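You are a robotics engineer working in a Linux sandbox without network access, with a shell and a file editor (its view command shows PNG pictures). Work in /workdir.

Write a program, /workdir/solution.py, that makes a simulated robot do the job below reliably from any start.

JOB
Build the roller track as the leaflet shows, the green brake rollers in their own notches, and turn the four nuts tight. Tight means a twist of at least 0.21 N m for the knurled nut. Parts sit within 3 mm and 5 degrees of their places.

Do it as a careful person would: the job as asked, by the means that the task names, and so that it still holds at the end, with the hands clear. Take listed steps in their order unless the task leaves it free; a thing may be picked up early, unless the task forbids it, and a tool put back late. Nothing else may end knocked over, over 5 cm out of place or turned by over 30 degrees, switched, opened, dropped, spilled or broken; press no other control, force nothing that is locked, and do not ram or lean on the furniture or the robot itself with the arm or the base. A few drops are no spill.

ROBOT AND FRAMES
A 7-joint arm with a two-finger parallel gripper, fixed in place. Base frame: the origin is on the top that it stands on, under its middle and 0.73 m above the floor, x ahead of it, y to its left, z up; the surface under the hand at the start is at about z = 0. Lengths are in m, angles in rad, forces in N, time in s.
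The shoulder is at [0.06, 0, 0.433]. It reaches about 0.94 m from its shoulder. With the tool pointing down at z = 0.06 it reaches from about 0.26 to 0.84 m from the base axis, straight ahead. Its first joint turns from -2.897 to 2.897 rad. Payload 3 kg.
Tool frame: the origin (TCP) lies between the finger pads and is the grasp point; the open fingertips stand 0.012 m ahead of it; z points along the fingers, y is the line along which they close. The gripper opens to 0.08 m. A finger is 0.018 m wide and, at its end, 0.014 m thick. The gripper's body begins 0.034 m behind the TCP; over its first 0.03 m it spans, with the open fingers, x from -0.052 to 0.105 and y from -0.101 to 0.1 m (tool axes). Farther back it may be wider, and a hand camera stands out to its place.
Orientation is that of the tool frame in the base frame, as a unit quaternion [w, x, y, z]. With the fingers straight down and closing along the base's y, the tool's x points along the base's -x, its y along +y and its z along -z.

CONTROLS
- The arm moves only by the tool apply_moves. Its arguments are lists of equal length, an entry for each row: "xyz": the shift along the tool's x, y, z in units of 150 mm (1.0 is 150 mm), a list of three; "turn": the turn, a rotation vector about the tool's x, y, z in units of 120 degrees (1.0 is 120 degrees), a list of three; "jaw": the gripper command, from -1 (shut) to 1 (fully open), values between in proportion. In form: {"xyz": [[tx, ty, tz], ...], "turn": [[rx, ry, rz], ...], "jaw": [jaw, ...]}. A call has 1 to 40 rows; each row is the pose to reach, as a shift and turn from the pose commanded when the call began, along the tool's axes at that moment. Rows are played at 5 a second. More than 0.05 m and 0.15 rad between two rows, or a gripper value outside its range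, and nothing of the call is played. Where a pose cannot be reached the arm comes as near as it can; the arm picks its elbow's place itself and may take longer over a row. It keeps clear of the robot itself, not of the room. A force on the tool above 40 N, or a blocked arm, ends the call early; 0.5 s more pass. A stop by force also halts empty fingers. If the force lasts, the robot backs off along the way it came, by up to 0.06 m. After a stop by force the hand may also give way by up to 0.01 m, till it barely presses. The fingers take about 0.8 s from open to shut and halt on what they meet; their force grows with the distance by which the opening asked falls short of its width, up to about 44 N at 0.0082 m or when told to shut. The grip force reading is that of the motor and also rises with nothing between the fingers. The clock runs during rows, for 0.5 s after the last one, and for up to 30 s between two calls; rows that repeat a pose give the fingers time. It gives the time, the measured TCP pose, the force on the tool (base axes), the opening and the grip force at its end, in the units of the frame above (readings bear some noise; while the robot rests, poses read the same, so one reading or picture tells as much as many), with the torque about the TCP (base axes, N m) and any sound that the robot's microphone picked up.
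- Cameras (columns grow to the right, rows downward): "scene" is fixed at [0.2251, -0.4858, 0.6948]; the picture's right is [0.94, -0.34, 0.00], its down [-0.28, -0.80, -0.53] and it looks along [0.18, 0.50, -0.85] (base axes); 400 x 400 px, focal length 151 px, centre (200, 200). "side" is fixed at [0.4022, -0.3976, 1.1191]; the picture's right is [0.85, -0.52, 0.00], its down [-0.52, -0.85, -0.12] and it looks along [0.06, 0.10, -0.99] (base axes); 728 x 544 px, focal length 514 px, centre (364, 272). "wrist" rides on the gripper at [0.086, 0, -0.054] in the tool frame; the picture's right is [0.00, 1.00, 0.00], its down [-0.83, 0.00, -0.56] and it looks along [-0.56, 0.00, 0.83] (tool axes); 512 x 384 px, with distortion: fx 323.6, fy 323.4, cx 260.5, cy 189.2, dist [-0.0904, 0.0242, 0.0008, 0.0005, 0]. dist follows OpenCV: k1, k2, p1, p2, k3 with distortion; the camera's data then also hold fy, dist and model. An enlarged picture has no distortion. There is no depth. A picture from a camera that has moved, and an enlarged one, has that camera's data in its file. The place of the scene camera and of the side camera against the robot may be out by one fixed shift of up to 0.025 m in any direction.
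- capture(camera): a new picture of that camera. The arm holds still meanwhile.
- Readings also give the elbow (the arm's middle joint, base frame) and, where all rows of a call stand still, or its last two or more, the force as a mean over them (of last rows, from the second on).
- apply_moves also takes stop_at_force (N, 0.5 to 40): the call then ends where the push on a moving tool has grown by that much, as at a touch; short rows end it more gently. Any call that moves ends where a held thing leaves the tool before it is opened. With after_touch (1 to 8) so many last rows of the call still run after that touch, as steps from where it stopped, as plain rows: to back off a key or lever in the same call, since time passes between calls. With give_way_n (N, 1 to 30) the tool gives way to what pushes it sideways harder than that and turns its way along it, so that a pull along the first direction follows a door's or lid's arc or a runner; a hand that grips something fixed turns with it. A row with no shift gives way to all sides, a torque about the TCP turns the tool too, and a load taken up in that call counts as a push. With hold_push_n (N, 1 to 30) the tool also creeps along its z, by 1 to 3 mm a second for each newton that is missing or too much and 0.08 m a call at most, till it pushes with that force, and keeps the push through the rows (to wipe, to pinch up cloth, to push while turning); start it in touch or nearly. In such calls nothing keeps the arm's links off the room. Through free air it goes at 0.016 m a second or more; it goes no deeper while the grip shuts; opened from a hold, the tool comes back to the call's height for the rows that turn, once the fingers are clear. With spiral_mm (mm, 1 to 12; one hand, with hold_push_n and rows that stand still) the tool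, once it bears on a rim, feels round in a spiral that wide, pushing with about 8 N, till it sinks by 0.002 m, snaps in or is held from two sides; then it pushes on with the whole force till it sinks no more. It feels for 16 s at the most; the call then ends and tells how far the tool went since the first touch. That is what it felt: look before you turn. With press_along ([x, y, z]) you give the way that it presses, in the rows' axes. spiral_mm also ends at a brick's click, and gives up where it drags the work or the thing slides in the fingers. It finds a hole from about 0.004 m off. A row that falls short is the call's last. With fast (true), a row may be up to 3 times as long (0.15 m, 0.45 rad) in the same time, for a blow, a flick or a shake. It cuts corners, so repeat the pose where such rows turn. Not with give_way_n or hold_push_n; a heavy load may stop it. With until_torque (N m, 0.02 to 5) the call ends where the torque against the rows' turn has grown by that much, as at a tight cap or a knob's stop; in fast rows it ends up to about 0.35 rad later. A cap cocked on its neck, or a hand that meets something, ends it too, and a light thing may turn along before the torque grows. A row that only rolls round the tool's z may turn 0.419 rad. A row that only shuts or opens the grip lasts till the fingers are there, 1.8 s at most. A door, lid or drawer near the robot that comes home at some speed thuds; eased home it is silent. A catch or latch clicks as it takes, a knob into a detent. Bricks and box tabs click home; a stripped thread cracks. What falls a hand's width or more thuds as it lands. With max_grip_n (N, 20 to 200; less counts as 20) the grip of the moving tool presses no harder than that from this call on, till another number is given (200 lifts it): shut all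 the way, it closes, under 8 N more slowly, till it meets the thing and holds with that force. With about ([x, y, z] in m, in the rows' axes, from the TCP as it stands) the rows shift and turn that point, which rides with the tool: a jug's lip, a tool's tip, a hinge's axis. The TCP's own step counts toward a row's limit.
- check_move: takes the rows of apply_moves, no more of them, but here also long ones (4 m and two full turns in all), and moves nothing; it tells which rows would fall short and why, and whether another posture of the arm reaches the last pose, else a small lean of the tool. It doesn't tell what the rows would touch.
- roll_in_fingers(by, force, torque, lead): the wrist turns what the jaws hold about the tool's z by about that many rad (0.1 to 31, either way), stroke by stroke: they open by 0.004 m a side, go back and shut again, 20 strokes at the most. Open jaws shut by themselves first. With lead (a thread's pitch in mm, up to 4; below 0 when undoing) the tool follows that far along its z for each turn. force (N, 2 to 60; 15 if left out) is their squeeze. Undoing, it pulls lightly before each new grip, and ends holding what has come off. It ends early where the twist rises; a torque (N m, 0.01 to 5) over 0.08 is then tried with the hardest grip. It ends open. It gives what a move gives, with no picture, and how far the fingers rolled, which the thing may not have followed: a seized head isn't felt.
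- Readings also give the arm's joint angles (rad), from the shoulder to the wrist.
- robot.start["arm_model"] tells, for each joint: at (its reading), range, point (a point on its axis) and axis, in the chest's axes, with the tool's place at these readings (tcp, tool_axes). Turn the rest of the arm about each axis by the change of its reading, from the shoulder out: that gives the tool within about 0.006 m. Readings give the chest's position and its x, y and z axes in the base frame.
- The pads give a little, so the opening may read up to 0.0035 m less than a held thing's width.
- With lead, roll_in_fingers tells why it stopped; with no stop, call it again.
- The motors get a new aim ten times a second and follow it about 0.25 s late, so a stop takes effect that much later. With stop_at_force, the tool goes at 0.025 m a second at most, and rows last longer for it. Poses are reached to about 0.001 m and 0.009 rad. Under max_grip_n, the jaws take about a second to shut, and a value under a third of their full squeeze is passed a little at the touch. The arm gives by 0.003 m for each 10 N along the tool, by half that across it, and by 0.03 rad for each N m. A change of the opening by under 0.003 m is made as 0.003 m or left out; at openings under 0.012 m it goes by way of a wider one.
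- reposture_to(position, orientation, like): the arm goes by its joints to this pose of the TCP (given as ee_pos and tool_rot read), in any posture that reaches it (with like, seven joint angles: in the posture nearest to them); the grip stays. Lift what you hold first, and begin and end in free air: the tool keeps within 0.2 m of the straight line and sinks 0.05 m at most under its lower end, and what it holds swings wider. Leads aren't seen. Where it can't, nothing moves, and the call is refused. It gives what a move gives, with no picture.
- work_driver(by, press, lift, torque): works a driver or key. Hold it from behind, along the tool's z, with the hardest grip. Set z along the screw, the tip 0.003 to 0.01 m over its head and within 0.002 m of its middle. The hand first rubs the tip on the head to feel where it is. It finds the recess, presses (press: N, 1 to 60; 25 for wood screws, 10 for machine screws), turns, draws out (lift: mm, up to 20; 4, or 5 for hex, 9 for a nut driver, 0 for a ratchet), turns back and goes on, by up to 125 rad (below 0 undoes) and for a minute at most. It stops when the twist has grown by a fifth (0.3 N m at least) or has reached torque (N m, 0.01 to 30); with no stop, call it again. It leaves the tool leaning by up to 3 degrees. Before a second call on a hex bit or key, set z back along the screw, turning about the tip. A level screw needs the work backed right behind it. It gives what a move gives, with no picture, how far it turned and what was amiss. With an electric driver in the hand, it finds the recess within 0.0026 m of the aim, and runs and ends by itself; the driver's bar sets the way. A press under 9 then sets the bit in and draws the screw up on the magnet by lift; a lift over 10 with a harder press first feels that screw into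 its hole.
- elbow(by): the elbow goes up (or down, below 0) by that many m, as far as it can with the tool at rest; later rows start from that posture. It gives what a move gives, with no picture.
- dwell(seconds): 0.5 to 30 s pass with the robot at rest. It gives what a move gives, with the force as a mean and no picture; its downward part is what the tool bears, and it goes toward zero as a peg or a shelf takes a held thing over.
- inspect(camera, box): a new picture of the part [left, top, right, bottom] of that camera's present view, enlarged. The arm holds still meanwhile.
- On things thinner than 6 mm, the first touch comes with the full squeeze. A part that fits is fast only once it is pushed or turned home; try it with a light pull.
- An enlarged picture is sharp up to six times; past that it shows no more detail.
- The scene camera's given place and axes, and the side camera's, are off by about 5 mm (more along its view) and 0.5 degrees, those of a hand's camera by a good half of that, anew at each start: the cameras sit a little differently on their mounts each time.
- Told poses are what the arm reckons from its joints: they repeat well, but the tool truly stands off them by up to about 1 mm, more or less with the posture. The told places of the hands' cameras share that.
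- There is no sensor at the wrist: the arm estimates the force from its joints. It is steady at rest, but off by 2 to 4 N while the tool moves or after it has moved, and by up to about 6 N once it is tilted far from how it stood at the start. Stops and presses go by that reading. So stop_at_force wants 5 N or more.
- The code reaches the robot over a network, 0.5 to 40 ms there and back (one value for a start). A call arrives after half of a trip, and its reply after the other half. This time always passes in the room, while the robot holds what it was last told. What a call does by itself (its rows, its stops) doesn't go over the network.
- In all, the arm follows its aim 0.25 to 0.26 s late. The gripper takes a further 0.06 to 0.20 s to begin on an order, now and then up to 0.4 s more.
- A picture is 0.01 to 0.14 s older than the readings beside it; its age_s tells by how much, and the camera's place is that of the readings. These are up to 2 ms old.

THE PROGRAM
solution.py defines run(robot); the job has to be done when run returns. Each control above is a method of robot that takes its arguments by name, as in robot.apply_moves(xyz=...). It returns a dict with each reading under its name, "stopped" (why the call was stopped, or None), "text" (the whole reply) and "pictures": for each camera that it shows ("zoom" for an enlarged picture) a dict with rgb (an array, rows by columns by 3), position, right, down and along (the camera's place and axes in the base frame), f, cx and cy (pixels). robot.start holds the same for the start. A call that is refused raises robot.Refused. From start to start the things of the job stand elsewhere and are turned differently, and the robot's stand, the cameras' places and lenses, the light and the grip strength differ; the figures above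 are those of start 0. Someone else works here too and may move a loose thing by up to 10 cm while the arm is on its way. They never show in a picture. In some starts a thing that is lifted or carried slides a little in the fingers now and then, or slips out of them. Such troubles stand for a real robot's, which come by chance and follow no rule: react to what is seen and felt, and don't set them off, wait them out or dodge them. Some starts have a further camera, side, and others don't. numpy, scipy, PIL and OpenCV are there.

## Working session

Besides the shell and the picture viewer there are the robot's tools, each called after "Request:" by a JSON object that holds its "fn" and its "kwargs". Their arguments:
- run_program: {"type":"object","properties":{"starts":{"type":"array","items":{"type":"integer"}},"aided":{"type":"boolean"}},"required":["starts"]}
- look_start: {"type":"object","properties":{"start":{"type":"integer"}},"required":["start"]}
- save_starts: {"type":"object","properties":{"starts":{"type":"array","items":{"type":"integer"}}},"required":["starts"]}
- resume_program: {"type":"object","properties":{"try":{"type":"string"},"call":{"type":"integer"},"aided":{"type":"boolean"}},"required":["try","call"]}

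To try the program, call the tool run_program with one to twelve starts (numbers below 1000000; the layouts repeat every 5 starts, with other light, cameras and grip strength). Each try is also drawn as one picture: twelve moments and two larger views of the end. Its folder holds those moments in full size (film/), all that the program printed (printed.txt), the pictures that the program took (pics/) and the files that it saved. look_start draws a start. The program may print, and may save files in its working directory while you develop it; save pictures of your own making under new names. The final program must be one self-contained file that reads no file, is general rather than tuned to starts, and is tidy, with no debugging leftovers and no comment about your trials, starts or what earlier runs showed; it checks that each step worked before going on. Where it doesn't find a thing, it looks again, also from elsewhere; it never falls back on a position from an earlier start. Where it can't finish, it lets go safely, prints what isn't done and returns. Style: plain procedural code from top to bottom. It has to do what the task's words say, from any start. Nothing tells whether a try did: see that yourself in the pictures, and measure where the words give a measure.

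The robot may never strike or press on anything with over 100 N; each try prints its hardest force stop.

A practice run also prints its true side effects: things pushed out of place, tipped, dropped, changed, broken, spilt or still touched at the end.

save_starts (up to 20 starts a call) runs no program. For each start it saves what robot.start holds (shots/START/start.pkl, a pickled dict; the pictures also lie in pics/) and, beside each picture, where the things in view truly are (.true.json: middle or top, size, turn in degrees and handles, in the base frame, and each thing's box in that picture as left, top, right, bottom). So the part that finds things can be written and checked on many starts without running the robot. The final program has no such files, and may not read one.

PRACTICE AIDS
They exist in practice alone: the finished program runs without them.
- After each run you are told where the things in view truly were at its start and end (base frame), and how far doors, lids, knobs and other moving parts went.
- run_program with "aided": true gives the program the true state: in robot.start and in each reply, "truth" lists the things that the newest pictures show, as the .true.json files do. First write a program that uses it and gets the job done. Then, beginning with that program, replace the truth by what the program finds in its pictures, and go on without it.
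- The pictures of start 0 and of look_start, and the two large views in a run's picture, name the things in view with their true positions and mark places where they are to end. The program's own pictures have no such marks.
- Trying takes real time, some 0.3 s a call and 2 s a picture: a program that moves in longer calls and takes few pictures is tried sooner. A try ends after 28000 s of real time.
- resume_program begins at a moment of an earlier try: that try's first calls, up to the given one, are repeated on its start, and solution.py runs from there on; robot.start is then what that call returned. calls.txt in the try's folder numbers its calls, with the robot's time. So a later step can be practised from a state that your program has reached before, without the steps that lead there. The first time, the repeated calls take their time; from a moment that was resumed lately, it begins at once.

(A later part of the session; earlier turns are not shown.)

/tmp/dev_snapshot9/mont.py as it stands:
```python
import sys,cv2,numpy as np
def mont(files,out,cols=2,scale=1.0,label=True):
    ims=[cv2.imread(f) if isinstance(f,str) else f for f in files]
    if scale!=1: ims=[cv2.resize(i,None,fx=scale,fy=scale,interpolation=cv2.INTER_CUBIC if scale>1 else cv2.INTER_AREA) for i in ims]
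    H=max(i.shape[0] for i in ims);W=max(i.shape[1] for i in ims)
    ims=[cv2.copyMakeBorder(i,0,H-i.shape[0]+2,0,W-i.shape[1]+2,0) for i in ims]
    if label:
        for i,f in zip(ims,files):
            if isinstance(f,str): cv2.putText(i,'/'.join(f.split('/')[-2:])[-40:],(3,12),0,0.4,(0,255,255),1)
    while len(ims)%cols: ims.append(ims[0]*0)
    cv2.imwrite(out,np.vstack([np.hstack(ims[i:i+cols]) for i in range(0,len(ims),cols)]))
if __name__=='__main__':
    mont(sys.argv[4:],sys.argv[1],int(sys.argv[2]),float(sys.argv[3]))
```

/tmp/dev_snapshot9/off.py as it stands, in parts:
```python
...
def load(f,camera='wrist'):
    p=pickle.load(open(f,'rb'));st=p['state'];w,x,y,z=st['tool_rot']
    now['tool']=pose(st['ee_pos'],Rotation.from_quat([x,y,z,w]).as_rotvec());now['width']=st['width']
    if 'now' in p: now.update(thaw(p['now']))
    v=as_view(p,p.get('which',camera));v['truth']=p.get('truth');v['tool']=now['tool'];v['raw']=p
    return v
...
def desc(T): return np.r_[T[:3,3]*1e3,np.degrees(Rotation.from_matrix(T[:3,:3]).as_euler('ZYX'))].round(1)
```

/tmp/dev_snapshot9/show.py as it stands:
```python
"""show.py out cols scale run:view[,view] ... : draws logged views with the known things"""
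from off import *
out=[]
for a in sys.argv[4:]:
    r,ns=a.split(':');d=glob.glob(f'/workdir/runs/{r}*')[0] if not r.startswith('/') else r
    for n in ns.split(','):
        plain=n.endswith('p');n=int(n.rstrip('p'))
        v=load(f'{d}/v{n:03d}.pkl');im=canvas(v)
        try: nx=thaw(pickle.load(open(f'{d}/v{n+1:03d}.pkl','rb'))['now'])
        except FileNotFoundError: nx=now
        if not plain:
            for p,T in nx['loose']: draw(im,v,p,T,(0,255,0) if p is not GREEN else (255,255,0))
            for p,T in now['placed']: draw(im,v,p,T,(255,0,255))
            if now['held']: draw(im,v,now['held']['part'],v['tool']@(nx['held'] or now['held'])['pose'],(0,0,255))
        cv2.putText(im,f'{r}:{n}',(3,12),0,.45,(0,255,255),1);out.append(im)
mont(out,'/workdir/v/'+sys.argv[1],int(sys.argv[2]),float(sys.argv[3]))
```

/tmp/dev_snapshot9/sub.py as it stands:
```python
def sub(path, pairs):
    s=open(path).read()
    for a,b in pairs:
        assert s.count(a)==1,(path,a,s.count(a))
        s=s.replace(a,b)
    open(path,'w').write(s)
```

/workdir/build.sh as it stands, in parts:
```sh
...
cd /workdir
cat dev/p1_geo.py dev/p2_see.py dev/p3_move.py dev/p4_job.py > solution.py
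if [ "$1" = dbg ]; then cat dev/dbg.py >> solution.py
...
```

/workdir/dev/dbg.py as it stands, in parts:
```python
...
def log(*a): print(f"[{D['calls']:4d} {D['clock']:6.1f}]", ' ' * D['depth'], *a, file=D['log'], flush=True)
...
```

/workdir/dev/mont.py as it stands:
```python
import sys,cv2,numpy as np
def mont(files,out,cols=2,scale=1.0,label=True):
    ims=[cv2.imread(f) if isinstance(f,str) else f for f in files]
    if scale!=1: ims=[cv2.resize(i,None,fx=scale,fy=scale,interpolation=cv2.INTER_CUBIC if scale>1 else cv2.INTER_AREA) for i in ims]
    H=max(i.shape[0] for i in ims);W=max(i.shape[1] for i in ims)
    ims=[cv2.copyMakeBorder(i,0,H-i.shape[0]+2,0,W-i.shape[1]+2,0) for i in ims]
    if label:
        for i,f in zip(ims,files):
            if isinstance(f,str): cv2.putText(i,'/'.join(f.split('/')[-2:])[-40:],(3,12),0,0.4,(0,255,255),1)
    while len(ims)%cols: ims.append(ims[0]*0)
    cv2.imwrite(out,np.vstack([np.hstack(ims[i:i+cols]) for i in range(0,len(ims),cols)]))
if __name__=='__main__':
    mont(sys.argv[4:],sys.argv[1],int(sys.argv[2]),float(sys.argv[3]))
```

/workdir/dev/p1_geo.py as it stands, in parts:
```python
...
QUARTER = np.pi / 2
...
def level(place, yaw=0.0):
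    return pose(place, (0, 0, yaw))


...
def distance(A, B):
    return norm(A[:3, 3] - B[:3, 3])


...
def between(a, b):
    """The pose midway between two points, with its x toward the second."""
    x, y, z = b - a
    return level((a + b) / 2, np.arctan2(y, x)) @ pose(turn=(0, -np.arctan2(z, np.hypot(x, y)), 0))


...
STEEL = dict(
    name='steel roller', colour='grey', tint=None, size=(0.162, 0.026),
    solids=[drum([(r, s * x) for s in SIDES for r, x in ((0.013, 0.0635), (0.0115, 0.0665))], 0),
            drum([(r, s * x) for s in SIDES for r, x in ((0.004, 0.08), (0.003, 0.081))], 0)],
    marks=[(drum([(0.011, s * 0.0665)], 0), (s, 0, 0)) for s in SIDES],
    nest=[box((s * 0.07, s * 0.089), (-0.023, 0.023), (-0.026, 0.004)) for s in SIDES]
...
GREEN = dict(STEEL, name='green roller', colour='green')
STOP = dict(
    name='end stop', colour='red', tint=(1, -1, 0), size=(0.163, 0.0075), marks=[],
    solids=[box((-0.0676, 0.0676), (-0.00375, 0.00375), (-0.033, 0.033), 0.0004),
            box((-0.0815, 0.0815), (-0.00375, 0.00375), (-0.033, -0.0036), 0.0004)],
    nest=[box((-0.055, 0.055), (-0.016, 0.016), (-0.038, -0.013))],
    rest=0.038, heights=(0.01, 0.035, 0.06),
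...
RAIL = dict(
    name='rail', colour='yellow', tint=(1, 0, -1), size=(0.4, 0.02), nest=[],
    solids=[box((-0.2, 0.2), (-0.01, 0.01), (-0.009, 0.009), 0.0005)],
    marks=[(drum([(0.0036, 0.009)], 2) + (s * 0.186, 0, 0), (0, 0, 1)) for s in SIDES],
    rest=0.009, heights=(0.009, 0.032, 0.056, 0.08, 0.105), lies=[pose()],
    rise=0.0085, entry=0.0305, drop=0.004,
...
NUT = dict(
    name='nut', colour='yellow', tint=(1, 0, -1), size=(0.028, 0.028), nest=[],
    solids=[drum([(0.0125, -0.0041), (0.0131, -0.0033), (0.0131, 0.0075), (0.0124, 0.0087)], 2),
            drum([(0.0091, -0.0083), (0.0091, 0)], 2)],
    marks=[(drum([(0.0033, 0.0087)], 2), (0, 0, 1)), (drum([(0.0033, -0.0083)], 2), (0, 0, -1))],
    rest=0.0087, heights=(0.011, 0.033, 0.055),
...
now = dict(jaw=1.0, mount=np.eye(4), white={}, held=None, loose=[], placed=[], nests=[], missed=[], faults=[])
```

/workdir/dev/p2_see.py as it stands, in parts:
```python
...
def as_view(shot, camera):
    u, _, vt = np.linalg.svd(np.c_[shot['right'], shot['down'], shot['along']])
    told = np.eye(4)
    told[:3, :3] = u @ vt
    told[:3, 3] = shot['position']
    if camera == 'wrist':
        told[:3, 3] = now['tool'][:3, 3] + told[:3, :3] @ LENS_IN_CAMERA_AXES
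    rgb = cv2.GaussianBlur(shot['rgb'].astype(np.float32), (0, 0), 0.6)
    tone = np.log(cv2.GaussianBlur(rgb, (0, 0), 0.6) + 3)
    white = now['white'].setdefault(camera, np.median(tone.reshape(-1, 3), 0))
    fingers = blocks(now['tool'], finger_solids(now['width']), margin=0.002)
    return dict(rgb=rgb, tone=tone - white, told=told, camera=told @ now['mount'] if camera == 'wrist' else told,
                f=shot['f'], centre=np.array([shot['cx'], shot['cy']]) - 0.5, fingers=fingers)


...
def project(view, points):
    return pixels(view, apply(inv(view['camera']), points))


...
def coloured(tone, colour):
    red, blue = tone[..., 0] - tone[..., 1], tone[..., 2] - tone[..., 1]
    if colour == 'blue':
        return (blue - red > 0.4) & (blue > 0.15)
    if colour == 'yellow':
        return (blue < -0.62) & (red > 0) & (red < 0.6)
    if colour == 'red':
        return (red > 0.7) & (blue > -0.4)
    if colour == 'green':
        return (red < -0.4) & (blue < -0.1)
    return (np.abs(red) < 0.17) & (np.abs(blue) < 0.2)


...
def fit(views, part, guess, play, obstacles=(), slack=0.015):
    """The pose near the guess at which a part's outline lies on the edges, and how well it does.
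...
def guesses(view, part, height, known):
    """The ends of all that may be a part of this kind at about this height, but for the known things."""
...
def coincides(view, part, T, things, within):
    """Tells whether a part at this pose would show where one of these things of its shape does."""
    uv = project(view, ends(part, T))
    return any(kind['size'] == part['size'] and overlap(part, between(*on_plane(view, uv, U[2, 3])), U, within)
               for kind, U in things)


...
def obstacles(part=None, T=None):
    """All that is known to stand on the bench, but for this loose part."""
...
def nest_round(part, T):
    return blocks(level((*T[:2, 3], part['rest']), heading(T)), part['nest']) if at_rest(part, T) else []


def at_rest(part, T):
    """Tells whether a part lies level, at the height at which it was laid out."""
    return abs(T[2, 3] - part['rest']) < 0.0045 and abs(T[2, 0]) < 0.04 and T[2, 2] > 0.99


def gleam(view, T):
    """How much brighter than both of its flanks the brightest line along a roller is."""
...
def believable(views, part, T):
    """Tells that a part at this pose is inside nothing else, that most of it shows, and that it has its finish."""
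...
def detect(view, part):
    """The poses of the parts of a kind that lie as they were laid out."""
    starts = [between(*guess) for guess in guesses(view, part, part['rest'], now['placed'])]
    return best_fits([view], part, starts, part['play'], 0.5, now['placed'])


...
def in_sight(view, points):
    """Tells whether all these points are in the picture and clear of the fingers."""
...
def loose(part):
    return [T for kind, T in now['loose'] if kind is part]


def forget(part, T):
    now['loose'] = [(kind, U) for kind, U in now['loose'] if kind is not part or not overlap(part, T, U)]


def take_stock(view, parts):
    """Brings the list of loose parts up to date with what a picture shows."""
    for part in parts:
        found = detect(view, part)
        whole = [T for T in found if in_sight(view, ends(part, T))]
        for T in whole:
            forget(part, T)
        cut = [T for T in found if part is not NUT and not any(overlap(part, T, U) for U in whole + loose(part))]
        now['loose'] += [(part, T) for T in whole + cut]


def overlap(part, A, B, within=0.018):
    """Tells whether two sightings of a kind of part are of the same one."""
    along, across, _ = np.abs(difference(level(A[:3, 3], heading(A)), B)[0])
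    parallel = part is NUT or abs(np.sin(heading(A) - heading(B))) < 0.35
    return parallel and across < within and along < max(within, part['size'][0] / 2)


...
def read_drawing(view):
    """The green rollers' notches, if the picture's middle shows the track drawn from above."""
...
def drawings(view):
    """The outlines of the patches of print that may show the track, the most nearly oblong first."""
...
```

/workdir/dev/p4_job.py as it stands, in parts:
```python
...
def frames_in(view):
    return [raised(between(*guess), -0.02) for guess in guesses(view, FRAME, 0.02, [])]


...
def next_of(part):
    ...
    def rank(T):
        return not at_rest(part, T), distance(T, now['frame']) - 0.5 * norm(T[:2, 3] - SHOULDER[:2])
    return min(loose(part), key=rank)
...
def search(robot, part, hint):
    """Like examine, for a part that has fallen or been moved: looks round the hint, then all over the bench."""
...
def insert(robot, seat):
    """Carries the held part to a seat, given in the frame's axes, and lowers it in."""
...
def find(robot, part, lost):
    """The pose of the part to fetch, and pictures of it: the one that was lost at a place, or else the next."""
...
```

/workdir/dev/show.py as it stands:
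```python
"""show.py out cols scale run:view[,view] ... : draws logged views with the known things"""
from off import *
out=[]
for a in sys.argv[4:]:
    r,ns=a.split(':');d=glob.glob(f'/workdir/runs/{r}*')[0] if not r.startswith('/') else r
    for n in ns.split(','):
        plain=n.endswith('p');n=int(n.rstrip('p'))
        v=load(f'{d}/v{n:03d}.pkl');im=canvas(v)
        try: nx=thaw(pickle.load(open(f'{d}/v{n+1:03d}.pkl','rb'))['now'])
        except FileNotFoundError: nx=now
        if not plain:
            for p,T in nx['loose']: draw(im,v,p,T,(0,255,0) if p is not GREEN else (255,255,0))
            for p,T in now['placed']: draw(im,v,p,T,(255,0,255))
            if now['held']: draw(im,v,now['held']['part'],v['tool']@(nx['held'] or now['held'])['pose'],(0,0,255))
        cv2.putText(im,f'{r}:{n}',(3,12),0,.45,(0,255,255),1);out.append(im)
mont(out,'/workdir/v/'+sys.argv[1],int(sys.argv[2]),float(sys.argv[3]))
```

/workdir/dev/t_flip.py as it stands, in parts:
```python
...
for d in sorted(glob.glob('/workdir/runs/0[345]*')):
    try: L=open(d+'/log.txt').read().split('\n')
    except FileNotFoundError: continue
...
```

```bash
cd /workdir/dev; python3 show.py a.png 3 0.9 060_start80:10,11,12,13,14 060_start78:10 2>&1 | tail -3
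```

```text
(no output)
```

View /workdir/v/a.png

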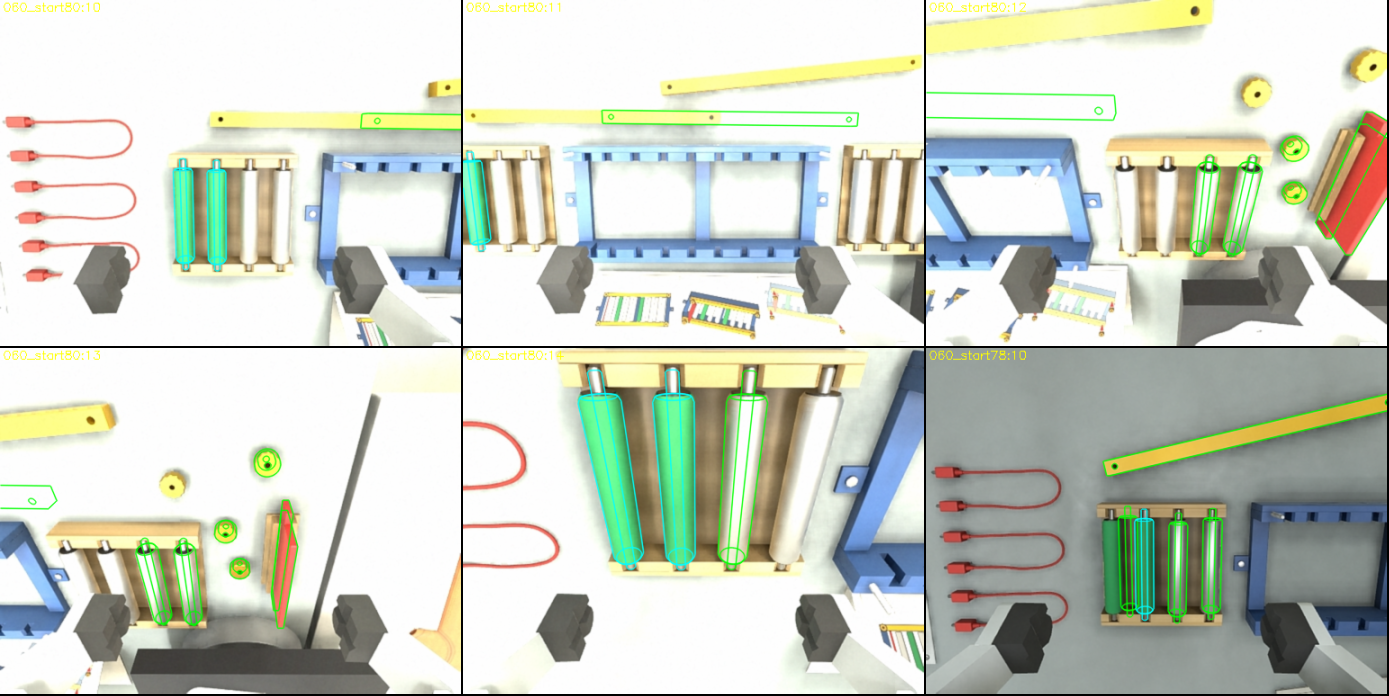

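```bash
cd /workdir; ls shots | sort -n | tr '\n' ' '; cat > dev/o_exp.py <<'E'
from off import *
rows=[]
for d in sorted(glob.glob('/workdir/runs/0[56]*')):
    fs=sorted(glob.glob(d+'/v01[0-2].pkl'))
    if not fs: continue
    p=pickle.load(open(fs[0],'rb')); rgb=p['rgb']
    rows.append((np.median(rgb.reshape(-1,3),0).tolist(),round((rgb.min(2)>248).mean(),2),d[-11:]))
for r in sorted(rows,key=lambda r:-sum(r[0])): print(r)
E
cd dev; python3 o_exp.py
```

```text
0 1 2 3 4 5 6 7 8 9 10 11 12 13 14 15 16 17 18 19 ([254.0, 254.0, 254.0], np.float64(0.64), '060_start80')
([219.0, 211.0, 190.0], np.float64(0.0), '060_start68')
([188.0, 186.0, 179.0], np.float64(0.0), '060_start76')
([184.0, 183.0, 170.0], np.float64(0.0), '060_start84')
([176.0, 176.0, 158.0], np.float64(0.0), '060_start81')
([180.0, 169.0, 153.0], np.float64(0.0), '057_start62')
([169.0, 172.0, 157.0], np.float64(0.02), '060_start83')
([174.0, 166.0, 154.0], np.float64(0.0), '060_start77')
([163.0, 167.0, 156.0], np.float64(0.0), '060_start82')
([161.0, 162.0, 154.0], np.float64(0.0), '057_start63')
([166.0, 160.0, 149.0], np.float64(0.0), '058_start70')
([159.0, 158.0, 148.0], np.float64(0.0), '057_start56')
([149.0, 156.0, 150.0], np.float64(0.0), '060_start78')
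([158.0, 150.0, 136.0], np.float64(0.0), '057_start55')
([148.0, 148.0, 138.0], np.float64(0.0), '058_start68')
([138.0, 146.0, 131.0], np.float64(0.0), '060_start88')
([147.0, 140.0, 124.0], np.float64(0.0), '058_start60')
([135.0, 139.0, 128.0], np.float64(0.0), '058_start74')
([129.0, 134.0, 126.0], np.float64(0.0), '057_start57')
([120.0, 131.0, 132.0], np.float64(0.0), '058_start67')
([127.0, 129.0, 114.0], np.float64(0.0), '057_start64')
([115.0, 126.0, 124.0], np.float64(0.0), '058_start73')
([121.0, 122.0, 120.0], np.float64(0.0), '060_start79')
([123.0, 123.0, 113.0], np.float64(0.0), '057_start59')
([111.0, 118.0, 117.0], np.float64(0.0), '058_start71')
([120.0, 118.0, 106.0], np.float64(0.0), '058_start66')
([114.0, 117.0, 111.0], np.float64(0.0), '058_start72')
([116.0, 116.0, 103.0], np.float64(0.0), '057_start61')
([107.0, 115.0, 108.0], np.float64(0.0), '060_start93')
([115.0, 113.0, 99.0], np.float64(0.0), '057_start58')
([105.0, 104.0, 95.0], np.float64(0.0), '058_start65')
([103.0, 103.0, 94.0], np.float64(0.0), '057_start60')
([105.0, 101.0, 85.0], np.float64(0.0), '058_start75')
([99.0, 98.0, 90.0], np.float64(0.0), '058_start69')
```

Request:
{"fn": "save_starts", "kwargs": {"starts": [100,101,102,103,104,105,106,107,108,109,110,111,112,113,114,115,116,117,118,119]}}

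```text
shots/100: start.pkl, pics/000_scene.true.json, pics/000_wrist.true.json, pics/000_side.true.json
shots/101: start.pkl, pics/000_scene.true.json, pics/000_wrist.true.json, pics/000_side.true.json
shots/102: start.pkl, pics/000_scene.true.json, pics/000_wrist.true.json, pics/000_side.true.json
shots/103: start.pkl, pics/000_scene.true.json, pics/000_wrist.true.json, pics/000_side.true.json
shots/104: start.pkl, pics/000_scene.true.json, pics/000_wrist.true.json, pics/000_side.true.json
shots/105: start.pkl, pics/000_scene.true.json, pics/000_wrist.true.json, pics/000_side.true.json
shots/106: start.pkl, pics/000_scene.true.json, pics/000_wrist.true.json, pics/000_side.true.json
shots/107: start.pkl, pics/000_scene.true.json, pics/000_wrist.true.json, pics/000_side.true.json
shots/108: start.pkl, pics/000_scene.true.json, pics/000_wrist.true.json, pics/000_side.true.json
shots/109: start.pkl, pics/000_scene.true.json, pics/000_wrist.true.json, pics/000_side.true.json
shots/110: start.pkl, pics/000_scene.true.json, pics/000_wrist.true.json, pics/000_side.true.json
shots/111: start.pkl, pics/000_scene.true.json, pics/000_wrist.true.json, pics/000_side.true.json
shots/112: start.pkl, pics/000_scene.true.json, pics/000_wrist.true.json, pics/000_side.true.json
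shots/113: start.pkl, pics/000_scene.true.json, pics/000_wrist.true.json, pics/000_side.true.json
shots/114: start.pkl, pics/000_scene.true.json, pics/000_wrist.true.json, pics/000_side.true.json
shots/115: start.pkl, pics/000_scene.true.json, pics/000_wrist.true.json, pics/000_side.true.json
shots/116: start.pkl, pics/000_scene.true.json, pics/000_wrist.true.json, pics/000_side.true.json
shots/117: start.pkl, pics/000_scene.true.json, pics/000_wrist.true.json, pics/000_side.true.json
shots/118: start.pkl, pics/000_scene.true.json, pics/000_wrist.true.json, pics/000_side.true.json
shots/119: start.pkl, pics/000_scene.true.json, pics/000_wrist.true.json, pics/000_side.true.json
```

```bash
cd /workdir; cat > dev/o_exp2.py <<'E'
from off import *
import os
rows=[];ims=[]
for d in sorted(glob.glob('/workdir/shots/*'),key=lambda d:int(d.split('/')[-1])):
    p=pickle.load(open(d+'/start.pkl','rb'))
    rows.append((d.split('/')[-1],[int(np.median(p['pictures'][c]['rgb'])) for c in ('wrist','scene')]))
print(rows)
E
cd dev; python3 o_exp2.py; ls ../runs/060_start80/pics | head -5; python3 show.py a.png 4 0.6 060_start80:1p,2p,3p,4p,7p,8p 060_start68:1p,2p 2>&1 | tail -3
```

```text
[('0', [110, 128]), ('1', [132, 131]), ('2', [107, 130]), ('3', [129, 145]), ('4', [110, 127]), ('5', [126, 139]), ('6', [123, 137]), ('7', [146, 139]), ('8', [137, 129]), ('9', [103, 127]), ('10', [143, 157]), ('11', [146, 137]), ('12', [119, 135]), ('13', [103, 125]), ('14', [104, 132]), ('15', [143, 131]), ('16', [135, 138]), ('17', [120, 116]), ('18', [144, 141]), ('19', [101, 126]), ('100', [151, 170]), ('101', [121, 133]), ('102', [109, 138]), ('103', [162, 166]), ('104', [123, 126]), ('105', [118, 112]), ('106', [115, 117]), ('107', [108, 128]), ('108', [142, 139]), ('109', [133, 158]), ('110',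 [144, 145]), ('111', [138, 143]), ('112', [115, 148]), ('113', [121, 125]), ('114', [104, 133]), ('115', [145, 137]), ('116', [133, 138]), ('117', [114, 128]), ('118', [126, 140]), ('119', [109, 122])]
000_scene.json
000_scene.png
000_side.json
000_side.png
000_wrist.json
```

View /workdir/v/a.png

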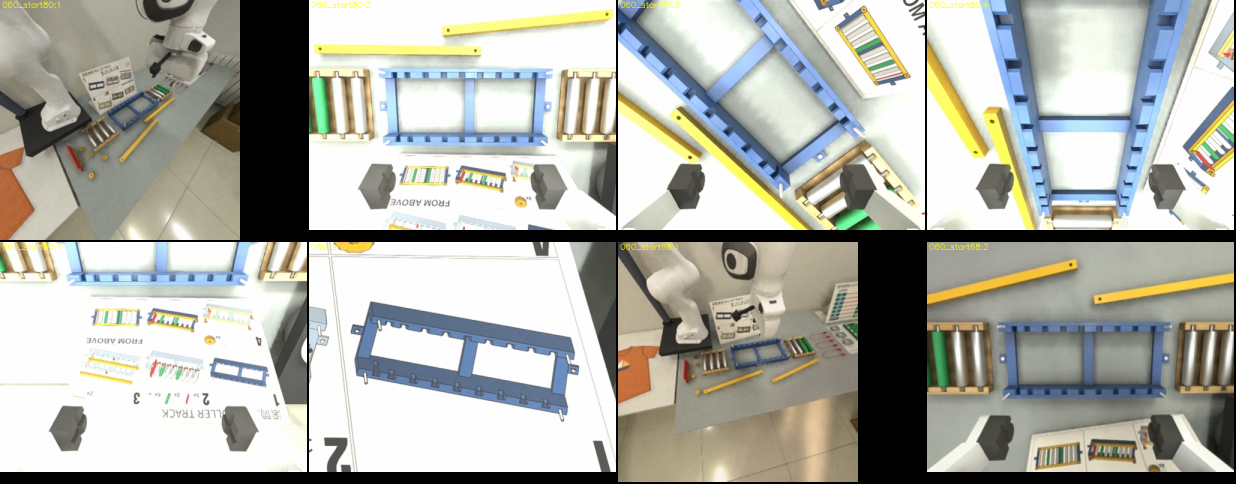

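```bash
cd /workdir; python3 - <<'E'
import sys,glob; sys.path.insert(0,'dev')
from mont import mont
import cv2,numpy as np
ims=[]
for r in ['060_start80','060_start76','060_start84','060_start81','058_start69','058_start75','058_start65','060_start93']:
    im=cv2.imread(f'runs/{r}/pics/000_wrist.png'); print(r,np.median(im),im.mean().round(),np.percentile(im,[5,95,99])); cv2.putText(im,r,(3,20),0,.7,(0,255,255),2); ims.append(im)
mont(ims,'v/a.png',4,.55)
E
```

```text
060_start80 254.0 225.0 [101. 255. 255.]
060_start76 120.0 119.0 [ 45. 195. 206.]
060_start84 134.0 123.0 [ 39. 177. 227.]
060_start81 131.0 123.0 [ 43. 184. 197.]
058_start69 101.0 97.0 [ 35. 161. 177.]
058_start75 95.0 93.0 [ 31. 154. 194.]
058_start65 111.0 105.0 [ 37. 161. 183.]
060_start93 102.0 99.0 [ 32. 169. 178.]
```

View /workdir/v/a.png

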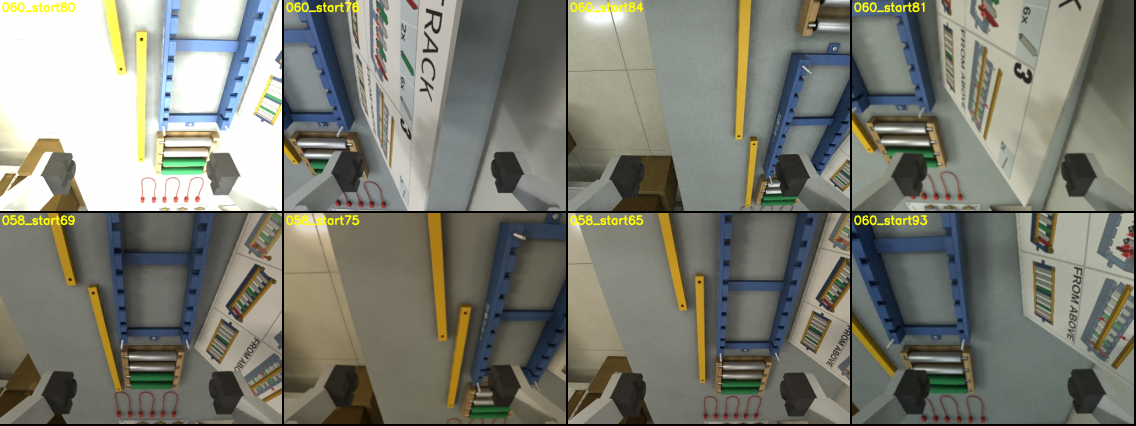

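```bash
cd /workdir; python3 - <<'E'
import glob,cv2,numpy as np,re
seen={}
for f in sorted(glob.glob('runs/*/pics/000_wrist.png')):
    s=int(re.search(r'start(\d+)',f)[1])
    if s not in seen:
        im=cv2.imread(f); sc=cv2.imread(f.replace('wrist','scene'))
        seen[s]=(int(np.median(im)),int(np.median(sc)) if sc is not None else None)
print(len(seen)); print(sorted(seen.items(),key=lambda kv:kv[1][0])[:6], sorted(seen.items(),key=lambda kv:-kv[1][0])[:8])
print(sorted(seen.items(),key=lambda kv:kv[1][1] or 130)[:4], sorted(seen.items(),key=lambda kv:-(kv[1][1] or 130))[:4])
E
cat > dev/o_80.py <<'E'
from off import *
d='/workdir/runs/060_start80'
v=load(d+'/v011.pkl'); print('white',np.exp(now['white']['wrist']))
def px(n,pts):
    v=load(d+f'/v{n:03d}.pkl')
    for name,p in pts:
        uv=project(v,np.array([p]))[0]; x,y=np.round(uv).astype(int)
        if 0<=x<512 and 0<=y<384:
            t=v['tone'][y,x]; print(n,name,v['rgb'][y,x].round(),'red %.2f blue %.2f'%(t[0]-t[1],t[2]-t[1]))
pts=[('rail1',(.331,-.405,.018)),('rail1b',(.2,-.4185,.018)),('rail2',(.637,-.343,.018)),('rail2b',(.8,-.346,.018)),('nut',(.088,-.354,.017)),('nut2',(-.012,-.379,.017)),('traywall',(.14,-.287,.03)),('traywallB',(.8,-.287,.03)),('trayfloor',(.144,-.2,.006)),('trayfloorB',(.806,-.2,.006)),('holder',(-.033,-.25,.025)),('stop',(-.045,-.25,.071)),('green',(.829,-.208,.039)),('frame',(.4,-.29,.045))]
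for n in (10,11,12,13,14): px(n,pts)
for n in (10,12,13,14,16,17):
    v=load(d+f'/v{n:03d}.pkl')
    print(n,[(x,round(float(gleam(v,level((x,-.208,.026),QUARTER))),2), round(float(fit([v],STEEL,level((x,-.208,.026),QUARTER),STEEL['play'],nest_round(STEEL,level((x,-.208,.026),QUARTER)),.008)[1]),2)) for x in (.075,.121,.167,.213,.737,.783) if in_sight(v,np.array([(x,-.208,.026)]))], [desc(between(*g))[0] for g in guesses(v,STEEL,.026,[])])
E
cd dev; python3 o_80.py
```

```text
87
[(60, (89, 119)), (72, (92, 142)), (75, (95, 137)), (77, (98, 137)), (19, (101, 126)), (31, (101, 137))] [(80, (254, 144)), (41, (170, 131)), (83, (155, 147)), (63, (151, 150)), (68, (151, 148)), (36, (149, 149)), (78, (149, 132)), (7, (146, 139))]
[(40, (115, 109)), (69, (101, 113)), (17, (120, 116)), (27, (117, 116))] [(73, (122, 182)), (26, (137, 178)), (51, (125, 171)), (25, (144, 166))]
white [256.2685 256.5509 252.9666]
10 rail2 [254. 254. 139.] red -0.00 blue -0.59
10 rail2b [254. 253. 135.] red 0.00 blue -0.60
10 traywallB [255. 255. 196.] red 0.00 blue -0.25
10 trayfloorB [182. 158. 118.] red 0.14 blue -0.27
10 green [113. 255. 161.] red -0.79 blue -0.44
11 rail1 [254. 253. 135.] red 0.00 blue -0.60
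11 rail1b [254. 255. 130.] red -0.00 blue -0.64
11 rail2 [255. 255. 154.] red 0.00 blue -0.49
11 rail2b [255. 254. 137.] red 0.00 blue -0.60
11 traywall [255. 255. 222.] red 0.00 blue -0.12
11 traywallB [255. 254. 220.] red 0.00 blue -0.13
11 trayfloor [255. 255. 254.] red 0.00 blue 0.01
11 trayfloorB [254. 255. 254.] red -0.00 blue 0.01
11 green [145. 255. 206.] red -0.56 blue -0.19
11 frame [194. 239. 255.] red -0.20 blue 0.08
12 rail1 [255. 255. 149.] red 0.00 blue -0.51
12 rail1b [254. 254. 151.] red -0.00 blue -0.50
12 nut [254. 254. 128.] red 0.00 blue -0.66
12 nut2 [255. 255. 138.] red 0.00 blue -0.59
12 traywall [255. 255. 188.] red 0.00 blue -0.29
12 trayfloor [187. 152. 104.] red 0.20 blue -0.36
12 holder [195. 154. 105.] red 0.24 blue -0.36
12 stop [253. 141. 125.] red 0.57 blue -0.10
12 frame [179. 230. 255.] red -0.24 blue 0.12
13 rail1b [254. 255. 137.] red 0.00 blue -0.60
13 nut [254. 254. 137.] red 0.00 blue -0.59
13 nut2 [255. 254.  89.] red 0.00 blue -1.01
13 traywall [255. 255. 196.] red 0.00 blue -0.24
13 trayfloor [235. 224. 199.] red 0.05 blue -0.10
13 holder [212. 170. 116.] red 0.22 blue -0.36
13 stop [254. 124. 109.] red 0.70 blue -0.11
14 traywallB [254. 255. 174.] red -0.00 blue -0.36
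14 trayfloorB [152. 132.  96.] red 0.13 blue -0.30
14 green [ 98. 243. 142.] red -0.89 blue -0.51
10 [(0.737, 0.21, 0.74), (0.783, 0.35, 0.49)] [np.float64(783.1), np.float64(739.6), np.float64(779.3), np.float64(610.5), np.float64(709.3), np.float64(1004.5), np.float64(1037.0), np.float64(657.1), np.float64(756.0), np.float64(954.0), np.float64(948.7), np.float64(708.6), np.float64(807.3), np.float64(1007.5), np.float64(694.6), np.float64(869.6)]
12 [(0.075, 0.23, 0.9), (0.121, 0.28, 0.9), (0.167, 0.18, 0.91), (0.213, 0.11, 0.92)] [np.float64(120.1), np.float64(168.1), np.float64(213.1), np.float64(75.6), np.float64(247.6), np.float64(-23.2), np.float64(205.6), np.float64(46.6), np.float64(83.4), np.float64(229.6), np.float64(-6.2), np.float64(246.0), np.float64(63.8), np.float64(44.0), np.float64(97.1), np.float64(274.6)]
13 [(0.075, 0.14, 0.93), (0.121, 0.09, 0.88)] [np.float64(122.6), np.float64(77.6), np.float64(-118.4), np.float64(168.1), np.float64(-86.2), np.float64(38.1), np.float64(-8.9), np.float64(227.5), np.float64(224.4), np.float64(59.2), np.float64(-84.3), np.float64(-79.4), np.float64(-106.6), np.float64(-19.4), np.float64(235.2), np.float64(108.2)]
14 [(0.737, 0.21, 0.59), (0.783, 0.35, 0.87)] [np.float64(783.8), np.float64(737.3), np.float64(707.3), np.float64(724.4), np.float64(940.6), np.float64(727.4), np.float64(915.2), np.float64(710.3), np.float64(914.2), np.float64(770.1)]
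16 [(0.075, 0.27, 0.83), (0.121, 0.22, 0.92), (0.167, 0.04, 0.88), (0.213, 0.01, 0.83)] [np.float64(169.9), np.float64(121.9), np.float64(73.9), np.float64(-70.8), np.float64(141.4), np.float64(222.4), np.float64(243.8), np.float64(220.9), np.float64(59.5), np.float64(68.4), np.float64(238.5), np.float64(187.3), np.float64(44.3), np.float64(-16.5), np.float64(47.8), np.float64(188.0)]
17 [(0.075, 0.16, 0.9), (0.121, 0.28, 0.92), (0.167, 0.33, 0.91), (0.213, 0.13, 0.83)] [np.float64(119.3), np.float64(167.3), np.float64(212.3), np.float64(71.3), np.float64(244.6), np.float64(202.7), np.float64(237.8), np.float64(224.8), np.float64(223.7), np.float64(249.8), np.float64(227.2), np.float64(58.0), np.float64(123.8), np.float64(75.8)]
```

```bash
cd /workdir; python3 - <<'E'
import glob,re
res=[]
for f in sorted(glob.glob('runs/0[56]*/log.txt')):
    n=0
    for l in open(f):
        if ' check ' in l: n+=1
        elif 'handiest' in l:
            if 'False' not in l and n>3: res.append((n,f[5:16],l.strip()[:90]))
            n=0
res.sort(reverse=True)
for r in res[:6]: print(r)
print(len(res), sorted(r[0] for r in res)[::max(1,len(res)//15)])
E
cat > dev/o_ph.py <<'E'
"""steel fits in logged views: agreement and gleam, true vs phantom"""
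from off import *
import re
TR=[.075,.121,.167,.213,.737,.783]
out=[]
for d in sorted(glob.glob('/workdir/runs/0[56]*'))[int(sys.argv[1])::2]:
    if not glob.glob(d+'/v030.pkl'): continue
    L=open(d+'/log.txt').read()
    first=L.find('DROP')
    ns=[int(n) for n in re.findall(r'stock \(view(\d+), \(steel',L)][:8]
    for n in ns:
        v=load(d+f'/v{n:03d}.pkl')
        for g in guesses(v,STEEL,.026,now['placed']):
            T0=between(*g); T,a=fit([v],STEEL,T0,STEEL['play'],obstacles(STEEL,T0)+nest_round(STEEL,T0),.008)
            if a<.5 or coincides(v,STEEL,T,now['placed'],.014): continue
            true=min(abs(T[0,3]-x) for x in TR)<.008 and abs(T[1,3]+.208)<.012
            out.append((d[-11:],n,bool(true),round(float(a),2),round(float(gleam(v,T)),2),bool(believable([v],STEEL,T)),desc(T)[:4].tolist()))
pickle.dump(out,open(f'/tmp/ph{sys.argv[1]}.pkl','wb'))
E
cd dev; (OMP_NUM_THREADS=1 timeout 560 python3 o_ph.py 0 & OMP_NUM_THREADS=1 timeout 560 python3 o_ph.py 1; wait); python3 - <<'E'
import pickle
o=pickle.load(open('/tmp/ph0.pkl','rb'))+pickle.load(open('/tmp/ph1.pkl','rb'))
print(len(o), sum(r[2] for r in o))
print('phantoms by agreement'); [print(r) for r in sorted([r for r in o if not r[2]],key=lambda r:-r[3])[:14]]
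print('accepted phantoms'); [print(r) for r in o if not r[2] and r[5]]
print('rejected true'); [print(r) for r in o if r[2] and not r[5]]
E
```

```text
(74, '060_start88', '[ 189  158.8]    handiest [873.2, -206.1, 28.1, 89.9, 0.1, -26.4] 0.038')
(74, '060_start76', '[ 185  151.8]    handiest [874.1, -208.3, 28.3, 89.9, 0.1, -26.4] 0.038')
(74, '057_start62', '[ 192  158.4]    handiest [873.8, -205.6, 28.5, 89.9, 0.1, -26.4] 0.038')
(74, '057_start60', '[ 668  299.8]    handiest [873.8, -207.4, 28.4, 90.3, -1.2, -26.2] 0.038')
(74, '057_start60', '[ 423  235.6]    handiest [873.7, -207.7, 28.5, 90.4, -1.3, -26.4] 0.038')
(74, '057_start57', '[ 191  162.4]    handiest [874.0, -206.4, 28.5, 89.8, 0.1, -26.4] 0.038')
113 [4, 4, 5, 6, 6, 6, 43, 55, 55, 55, 71, 71, 72, 72, 72, 73, 74]
985 577
phantoms by agreement
('057_start60', 11, False, 1.0, 0.0, False, [370.2, -69.0, 26.1, 178.8])
('058_start69', 11, False, 1.0, 0.0, False, [586.8, -62.5, 25.9, -7.9])
('058_start71', 11, False, 1.0, 0.0, False, [381.9, -92.1, 26.1, 175.1])
('060_start81', 12, False, 1.0, 0.0, False, [380.9, -92.2, 26.1, 175.3])
('057_start61', 10, False, 1.0, 0.0, False, [385.7, -93.6, 26.0, 175.0])
('058_start60', 12, False, 1.0, 0.02, False, [388.5, -99.5, 25.8, -1.1])
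('058_start70', 12, False, 1.0, 0.03, False, [378.2, -98.8, 25.8, -0.6])
('060_start76', 12, False, 1.0, 0.0, False, [386.0, -93.8, 26.1, 174.7])
('060_start80', 11, False, 1.0, 0.13, False, [570.7, -102.1, 25.8, -1.2])
('057_start56', 11, False, 0.98, 0.0, False, [760.1, -212.4, 24.5, 90.6])
('060_start79', 10, False, 0.98, 0.0, False, [760.5, -212.4, 23.7, 90.0])
('058_start71', 10, False, 0.96, 0.0, False, [760.4, -211.3, 24.5, 90.5])
('058_start66', 10, False, 0.96, 0.06, False, [371.4, -91.5, 26.2, 175.6])
('057_start56', 12, False, 0.95, 0.0, False, [364.6, -91.6, 26.2, 175.3])
accepted phantoms
('057_start62', 35, False, 0.56, 0.33, True, [66.8, -209.3, 23.7, 97.1])
('057_start64', 34, False, 0.51, 0.3, True, [64.7, -208.6, 23.8, 98.3])
('058_start67', 13, False, 0.62, 0.42, True, [224.0, -211.9, 26.4, 78.7])
('058_start73', 26, False, 0.5, 0.26, True, [307.7, -85.9, 25.4, 6.3])
('058_start75', 13, False, 0.51, 0.31, True, [-119.8, -136.3, 24.9, 98.7])
('060_start68', 27, False, 0.7, 0.3, True, [300.7, -88.4, 25.2, 8.8])
('057_start63', 27, False, 0.67, 0.3, True, [296.4, -87.4, 25.3, 7.3])
('060_start78', 10, False, 0.91, 0.24, True, [852.7, -212.0, 23.6, 90.1])
('060_start93', 27, False, 0.65, 0.27, True, [299.3, -90.6, 25.1, 6.8])
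rejected true
('057_start56', 35, True, 0.72, 0.12, False, [70.3, -205.0, 18.0, 90.0])
('057_start62', 35, True, 0.73, 0.18, False, [71.8, -205.9, 20.4, 89.8])
('058_start67', 34, True, 0.64, 0.21, False, [73.0, -206.4, 21.7, 89.7])
('058_start73', 10, True, 0.89, 0.2, False, [743.8, -206.8, 25.9, 89.9])
('058_start75', 26, True, 0.52, 0.08, False, [220.3, -211.5, 30.6, 90.1])
('060_start77', 15, True, 0.69, 0.2, False, [736.7, -206.1, 19.1, 89.7])
('060_start79', 13, True, 0.97, 0.22, False, [121.1, -208.4, 26.4, 89.9])
('060_start81', 11, True, 0.54, 0.2, False, [729.5, -205.7, 26.1, 87.5])
('057_start59', 34, True, 0.76, 0.11, False, [69.6, -204.9, 16.9, 89.8])
('058_start72', 34, True, 0.65, 0.12, False, [69.6, -204.8, 17.8, 90.0])
('060_start80', 10, True, 0.55, 0.17, False, [785.1, -206.9, 24.0, 90.9])
('060_start80', 10, True, 0.6, 0.19, False, [737.7, -205.2, 24.0, 90.6])
('060_start80', 12, True, 0.94, 0.2, False, [167.4, -205.9, 24.7, 90.2])
('060_start80', 12, True, 0.92, 0.13, False, [213.5, -206.0, 24.7, 90.0])
('060_start80', 13, True, 0.92, 0.12, False, [121.4, -208.6, 25.9, 90.1])
('060_start80', 13, True, 0.96, 0.13, False, [74.9, -208.1, 25.8, 89.9])
('060_start80', 14, True, 0.61, 0.15, False, [737.3, -208.5, 24.7, 89.5])
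('060_start80', 15, True, 0.69, 0.12, False, [736.2, -207.8, 22.4, 89.7])
('060_start80', 16, True, 0.94, 0.05, False, [167.5, -207.1, 24.8, 90.0])
('060_start80', 17, True, 0.8, 0.14, False, [213.3, -207.4, 25.4, 90.3])
('060_start82', 13, True, 0.88, 0.21, False, [167.8, -207.1, 25.7, 90.2])
('060_start82', 34, True, 0.7, 0.11, False, [70.1, -204.5, 17.2, 90.0])
('060_start84', 13, True, 0.87, 0.22, False, [743.2, -206.7, 26.3, 90.0])
```

```bash
cd /workdir; cat > dev/o_81.py <<'E'
from off import *
import re
d='/workdir/runs/060_start80'
L=open(d+'/log.txt').read()
for n in (10,11,12,13,14,16,17):
    v=load(d+f'/v{n:03d}.pkl'); now['loose']=[]
    print(n,round(float((v['rgb']>250).mean()),2),'; '.join(f"{p['name'][:3]} {[int(x) for x in desc(T)[:2]]}" for p in (STEEL,GREEN,STOP,RAIL,NUT) for T in detect(v,p)))
v=load(d+'/v002.pkl'); print([desc(T) for T in frames_in(v)])
v=load(d+'/v007.pkl'); print([(uv.mean(0).round(),len(uv)) for uv in drawings(v)])
for n in (8,9): print(read_drawing(load(d+f'/v{n:03d}.pkl')))
E
cd dev; python3 o_81.py; cd ..; python3 - <<'E'
import sys; sys.path.insert(0,'dev')
from sub import sub
sub('dev/p2_see.py',[
('''    tone = np.log(cv2.GaussianBlur(rgb, (0, 0), 0.6) + 3)
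''','''    burnt = np.clip((rgb - 245) / 8, 0, 1)  # the more of a picture is burnt out, the brighter that truly is
    tone = np.log(cv2.GaussianBlur(rgb, (0, 0), 0.6) + 3) + 0.35 * burnt.mean() * burnt
'''),
("(blue < -0.62) & (red > 0) & (red < 0.6)","(blue < -0.62) & (red > -0.04) & (red < 0.6)"),
('''        now['loose'] += [(part, T) for T in whole + cut]
''','''        now['loose'] += [(part, T) for T in whole + cut]
    for T in loose(STEEL):  # the strip of tray beside a green roller can pass for a steel one
        if any(overlap(STEEL, T, U, 0.03) for U in loose(GREEN)):
            forget(STEEL, T)
'''),
('''def at_rest(part, T):
    """Tells whether a part lies level, at the height at which it was laid out."""
    return abs(T[2, 3] - part['rest']) < 0.0045 and''','''def at_rest(part, T, within=0.0045):
    """Tells whether a part lies level, at the height at which it was laid out."""
    return abs(T[2, 3] - part['rest']) < within and'''),
])
sub('dev/p4_job.py',[("return not at_rest(part, T), distance(","return not at_rest(part, T, 0.008), distance(")])
E
cd dev; python3 o_81.py
```

```text
10 0.68 gre [876, -208]; gre [829, -205]; rai [422, -338]
11 0.65 
12 0.54 ste [74, -206]; ste [120, -205]; end [-44, -248]; nut [6, -225]; nut [24, -289]; nut [-19, -378]
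13 0.62 end [-45, -249]; nut [-20, -378]; nut [6, -226]; nut [24, -289]
14 0.46 ste [782, -205]; gre [875, -205]; gre [829, -205]
16 0.47 ste [121, -206]; ste [75, -208]; nut [7, -225]; nut [80, -352]; nut [24, -289]
17 0.48 ste [166, -206]; ste [120, -207]; nut [6, -225]; nut [24, -288]
[array([ 475.6, -202.1,    0. ,    0.1,    0. ,    0. ])]
[(array([399., 217.]), 227), (array([198., 126.]), 322), (array([293., 132.]), 283), (array([79., 31.]), 154), (array([444.,  31.]), 154), (array([42., 27.]), 136), (array([480.,  31.]), 161), (array([ 7., 29.]), 126)]
None
[1, 4]
10 0.68 ste [735, -205]; ste [785, -205]; gre [876, -208]; gre [829, -206]; rai [638, -341]
11 0.65 rai [331, -403]; rai [637, -341]
12 0.54 ste [167, -205]; ste [74, -206]; ste [120, -205]; ste [213, -206]; end [-44, -248]; rai [331, -404]; nut [6, -225]; nut [24, -289]; nut [-19, -378]; nut [80, -352]
13 0.62 ste [74, -208]; ste [121, -208]; ste [167, -234]; end [-45, -249]; nut [-20, -378]; nut [6, -226]; nut [24, -289]; nut [80, -353]
14 0.46 ste [782, -204]; ste [736, -204]; gre [875, -205]; gre [829, -205]
16 0.47 ste [121, -206]; ste [75, -208]; nut [7, -225]; nut [80, -352]; nut [24, -289]
17 0.48 ste [166, -206]; ste [120, -207]; ste [213, -207]; nut [6, -225]; nut [24, -288]
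[array([ 475.8, -202.8,    0. ,    0.1,    0. ,    0. ])]
[(array([399., 217.]), 227), (array([384., 125.]), 285), (array([199., 126.]), 320), (array([293., 132.]), 282), (array([80., 32.]), 156), (array([42., 27.]), 136), (array([ 7., 29.]), 126)]
None
[1, 4]
```

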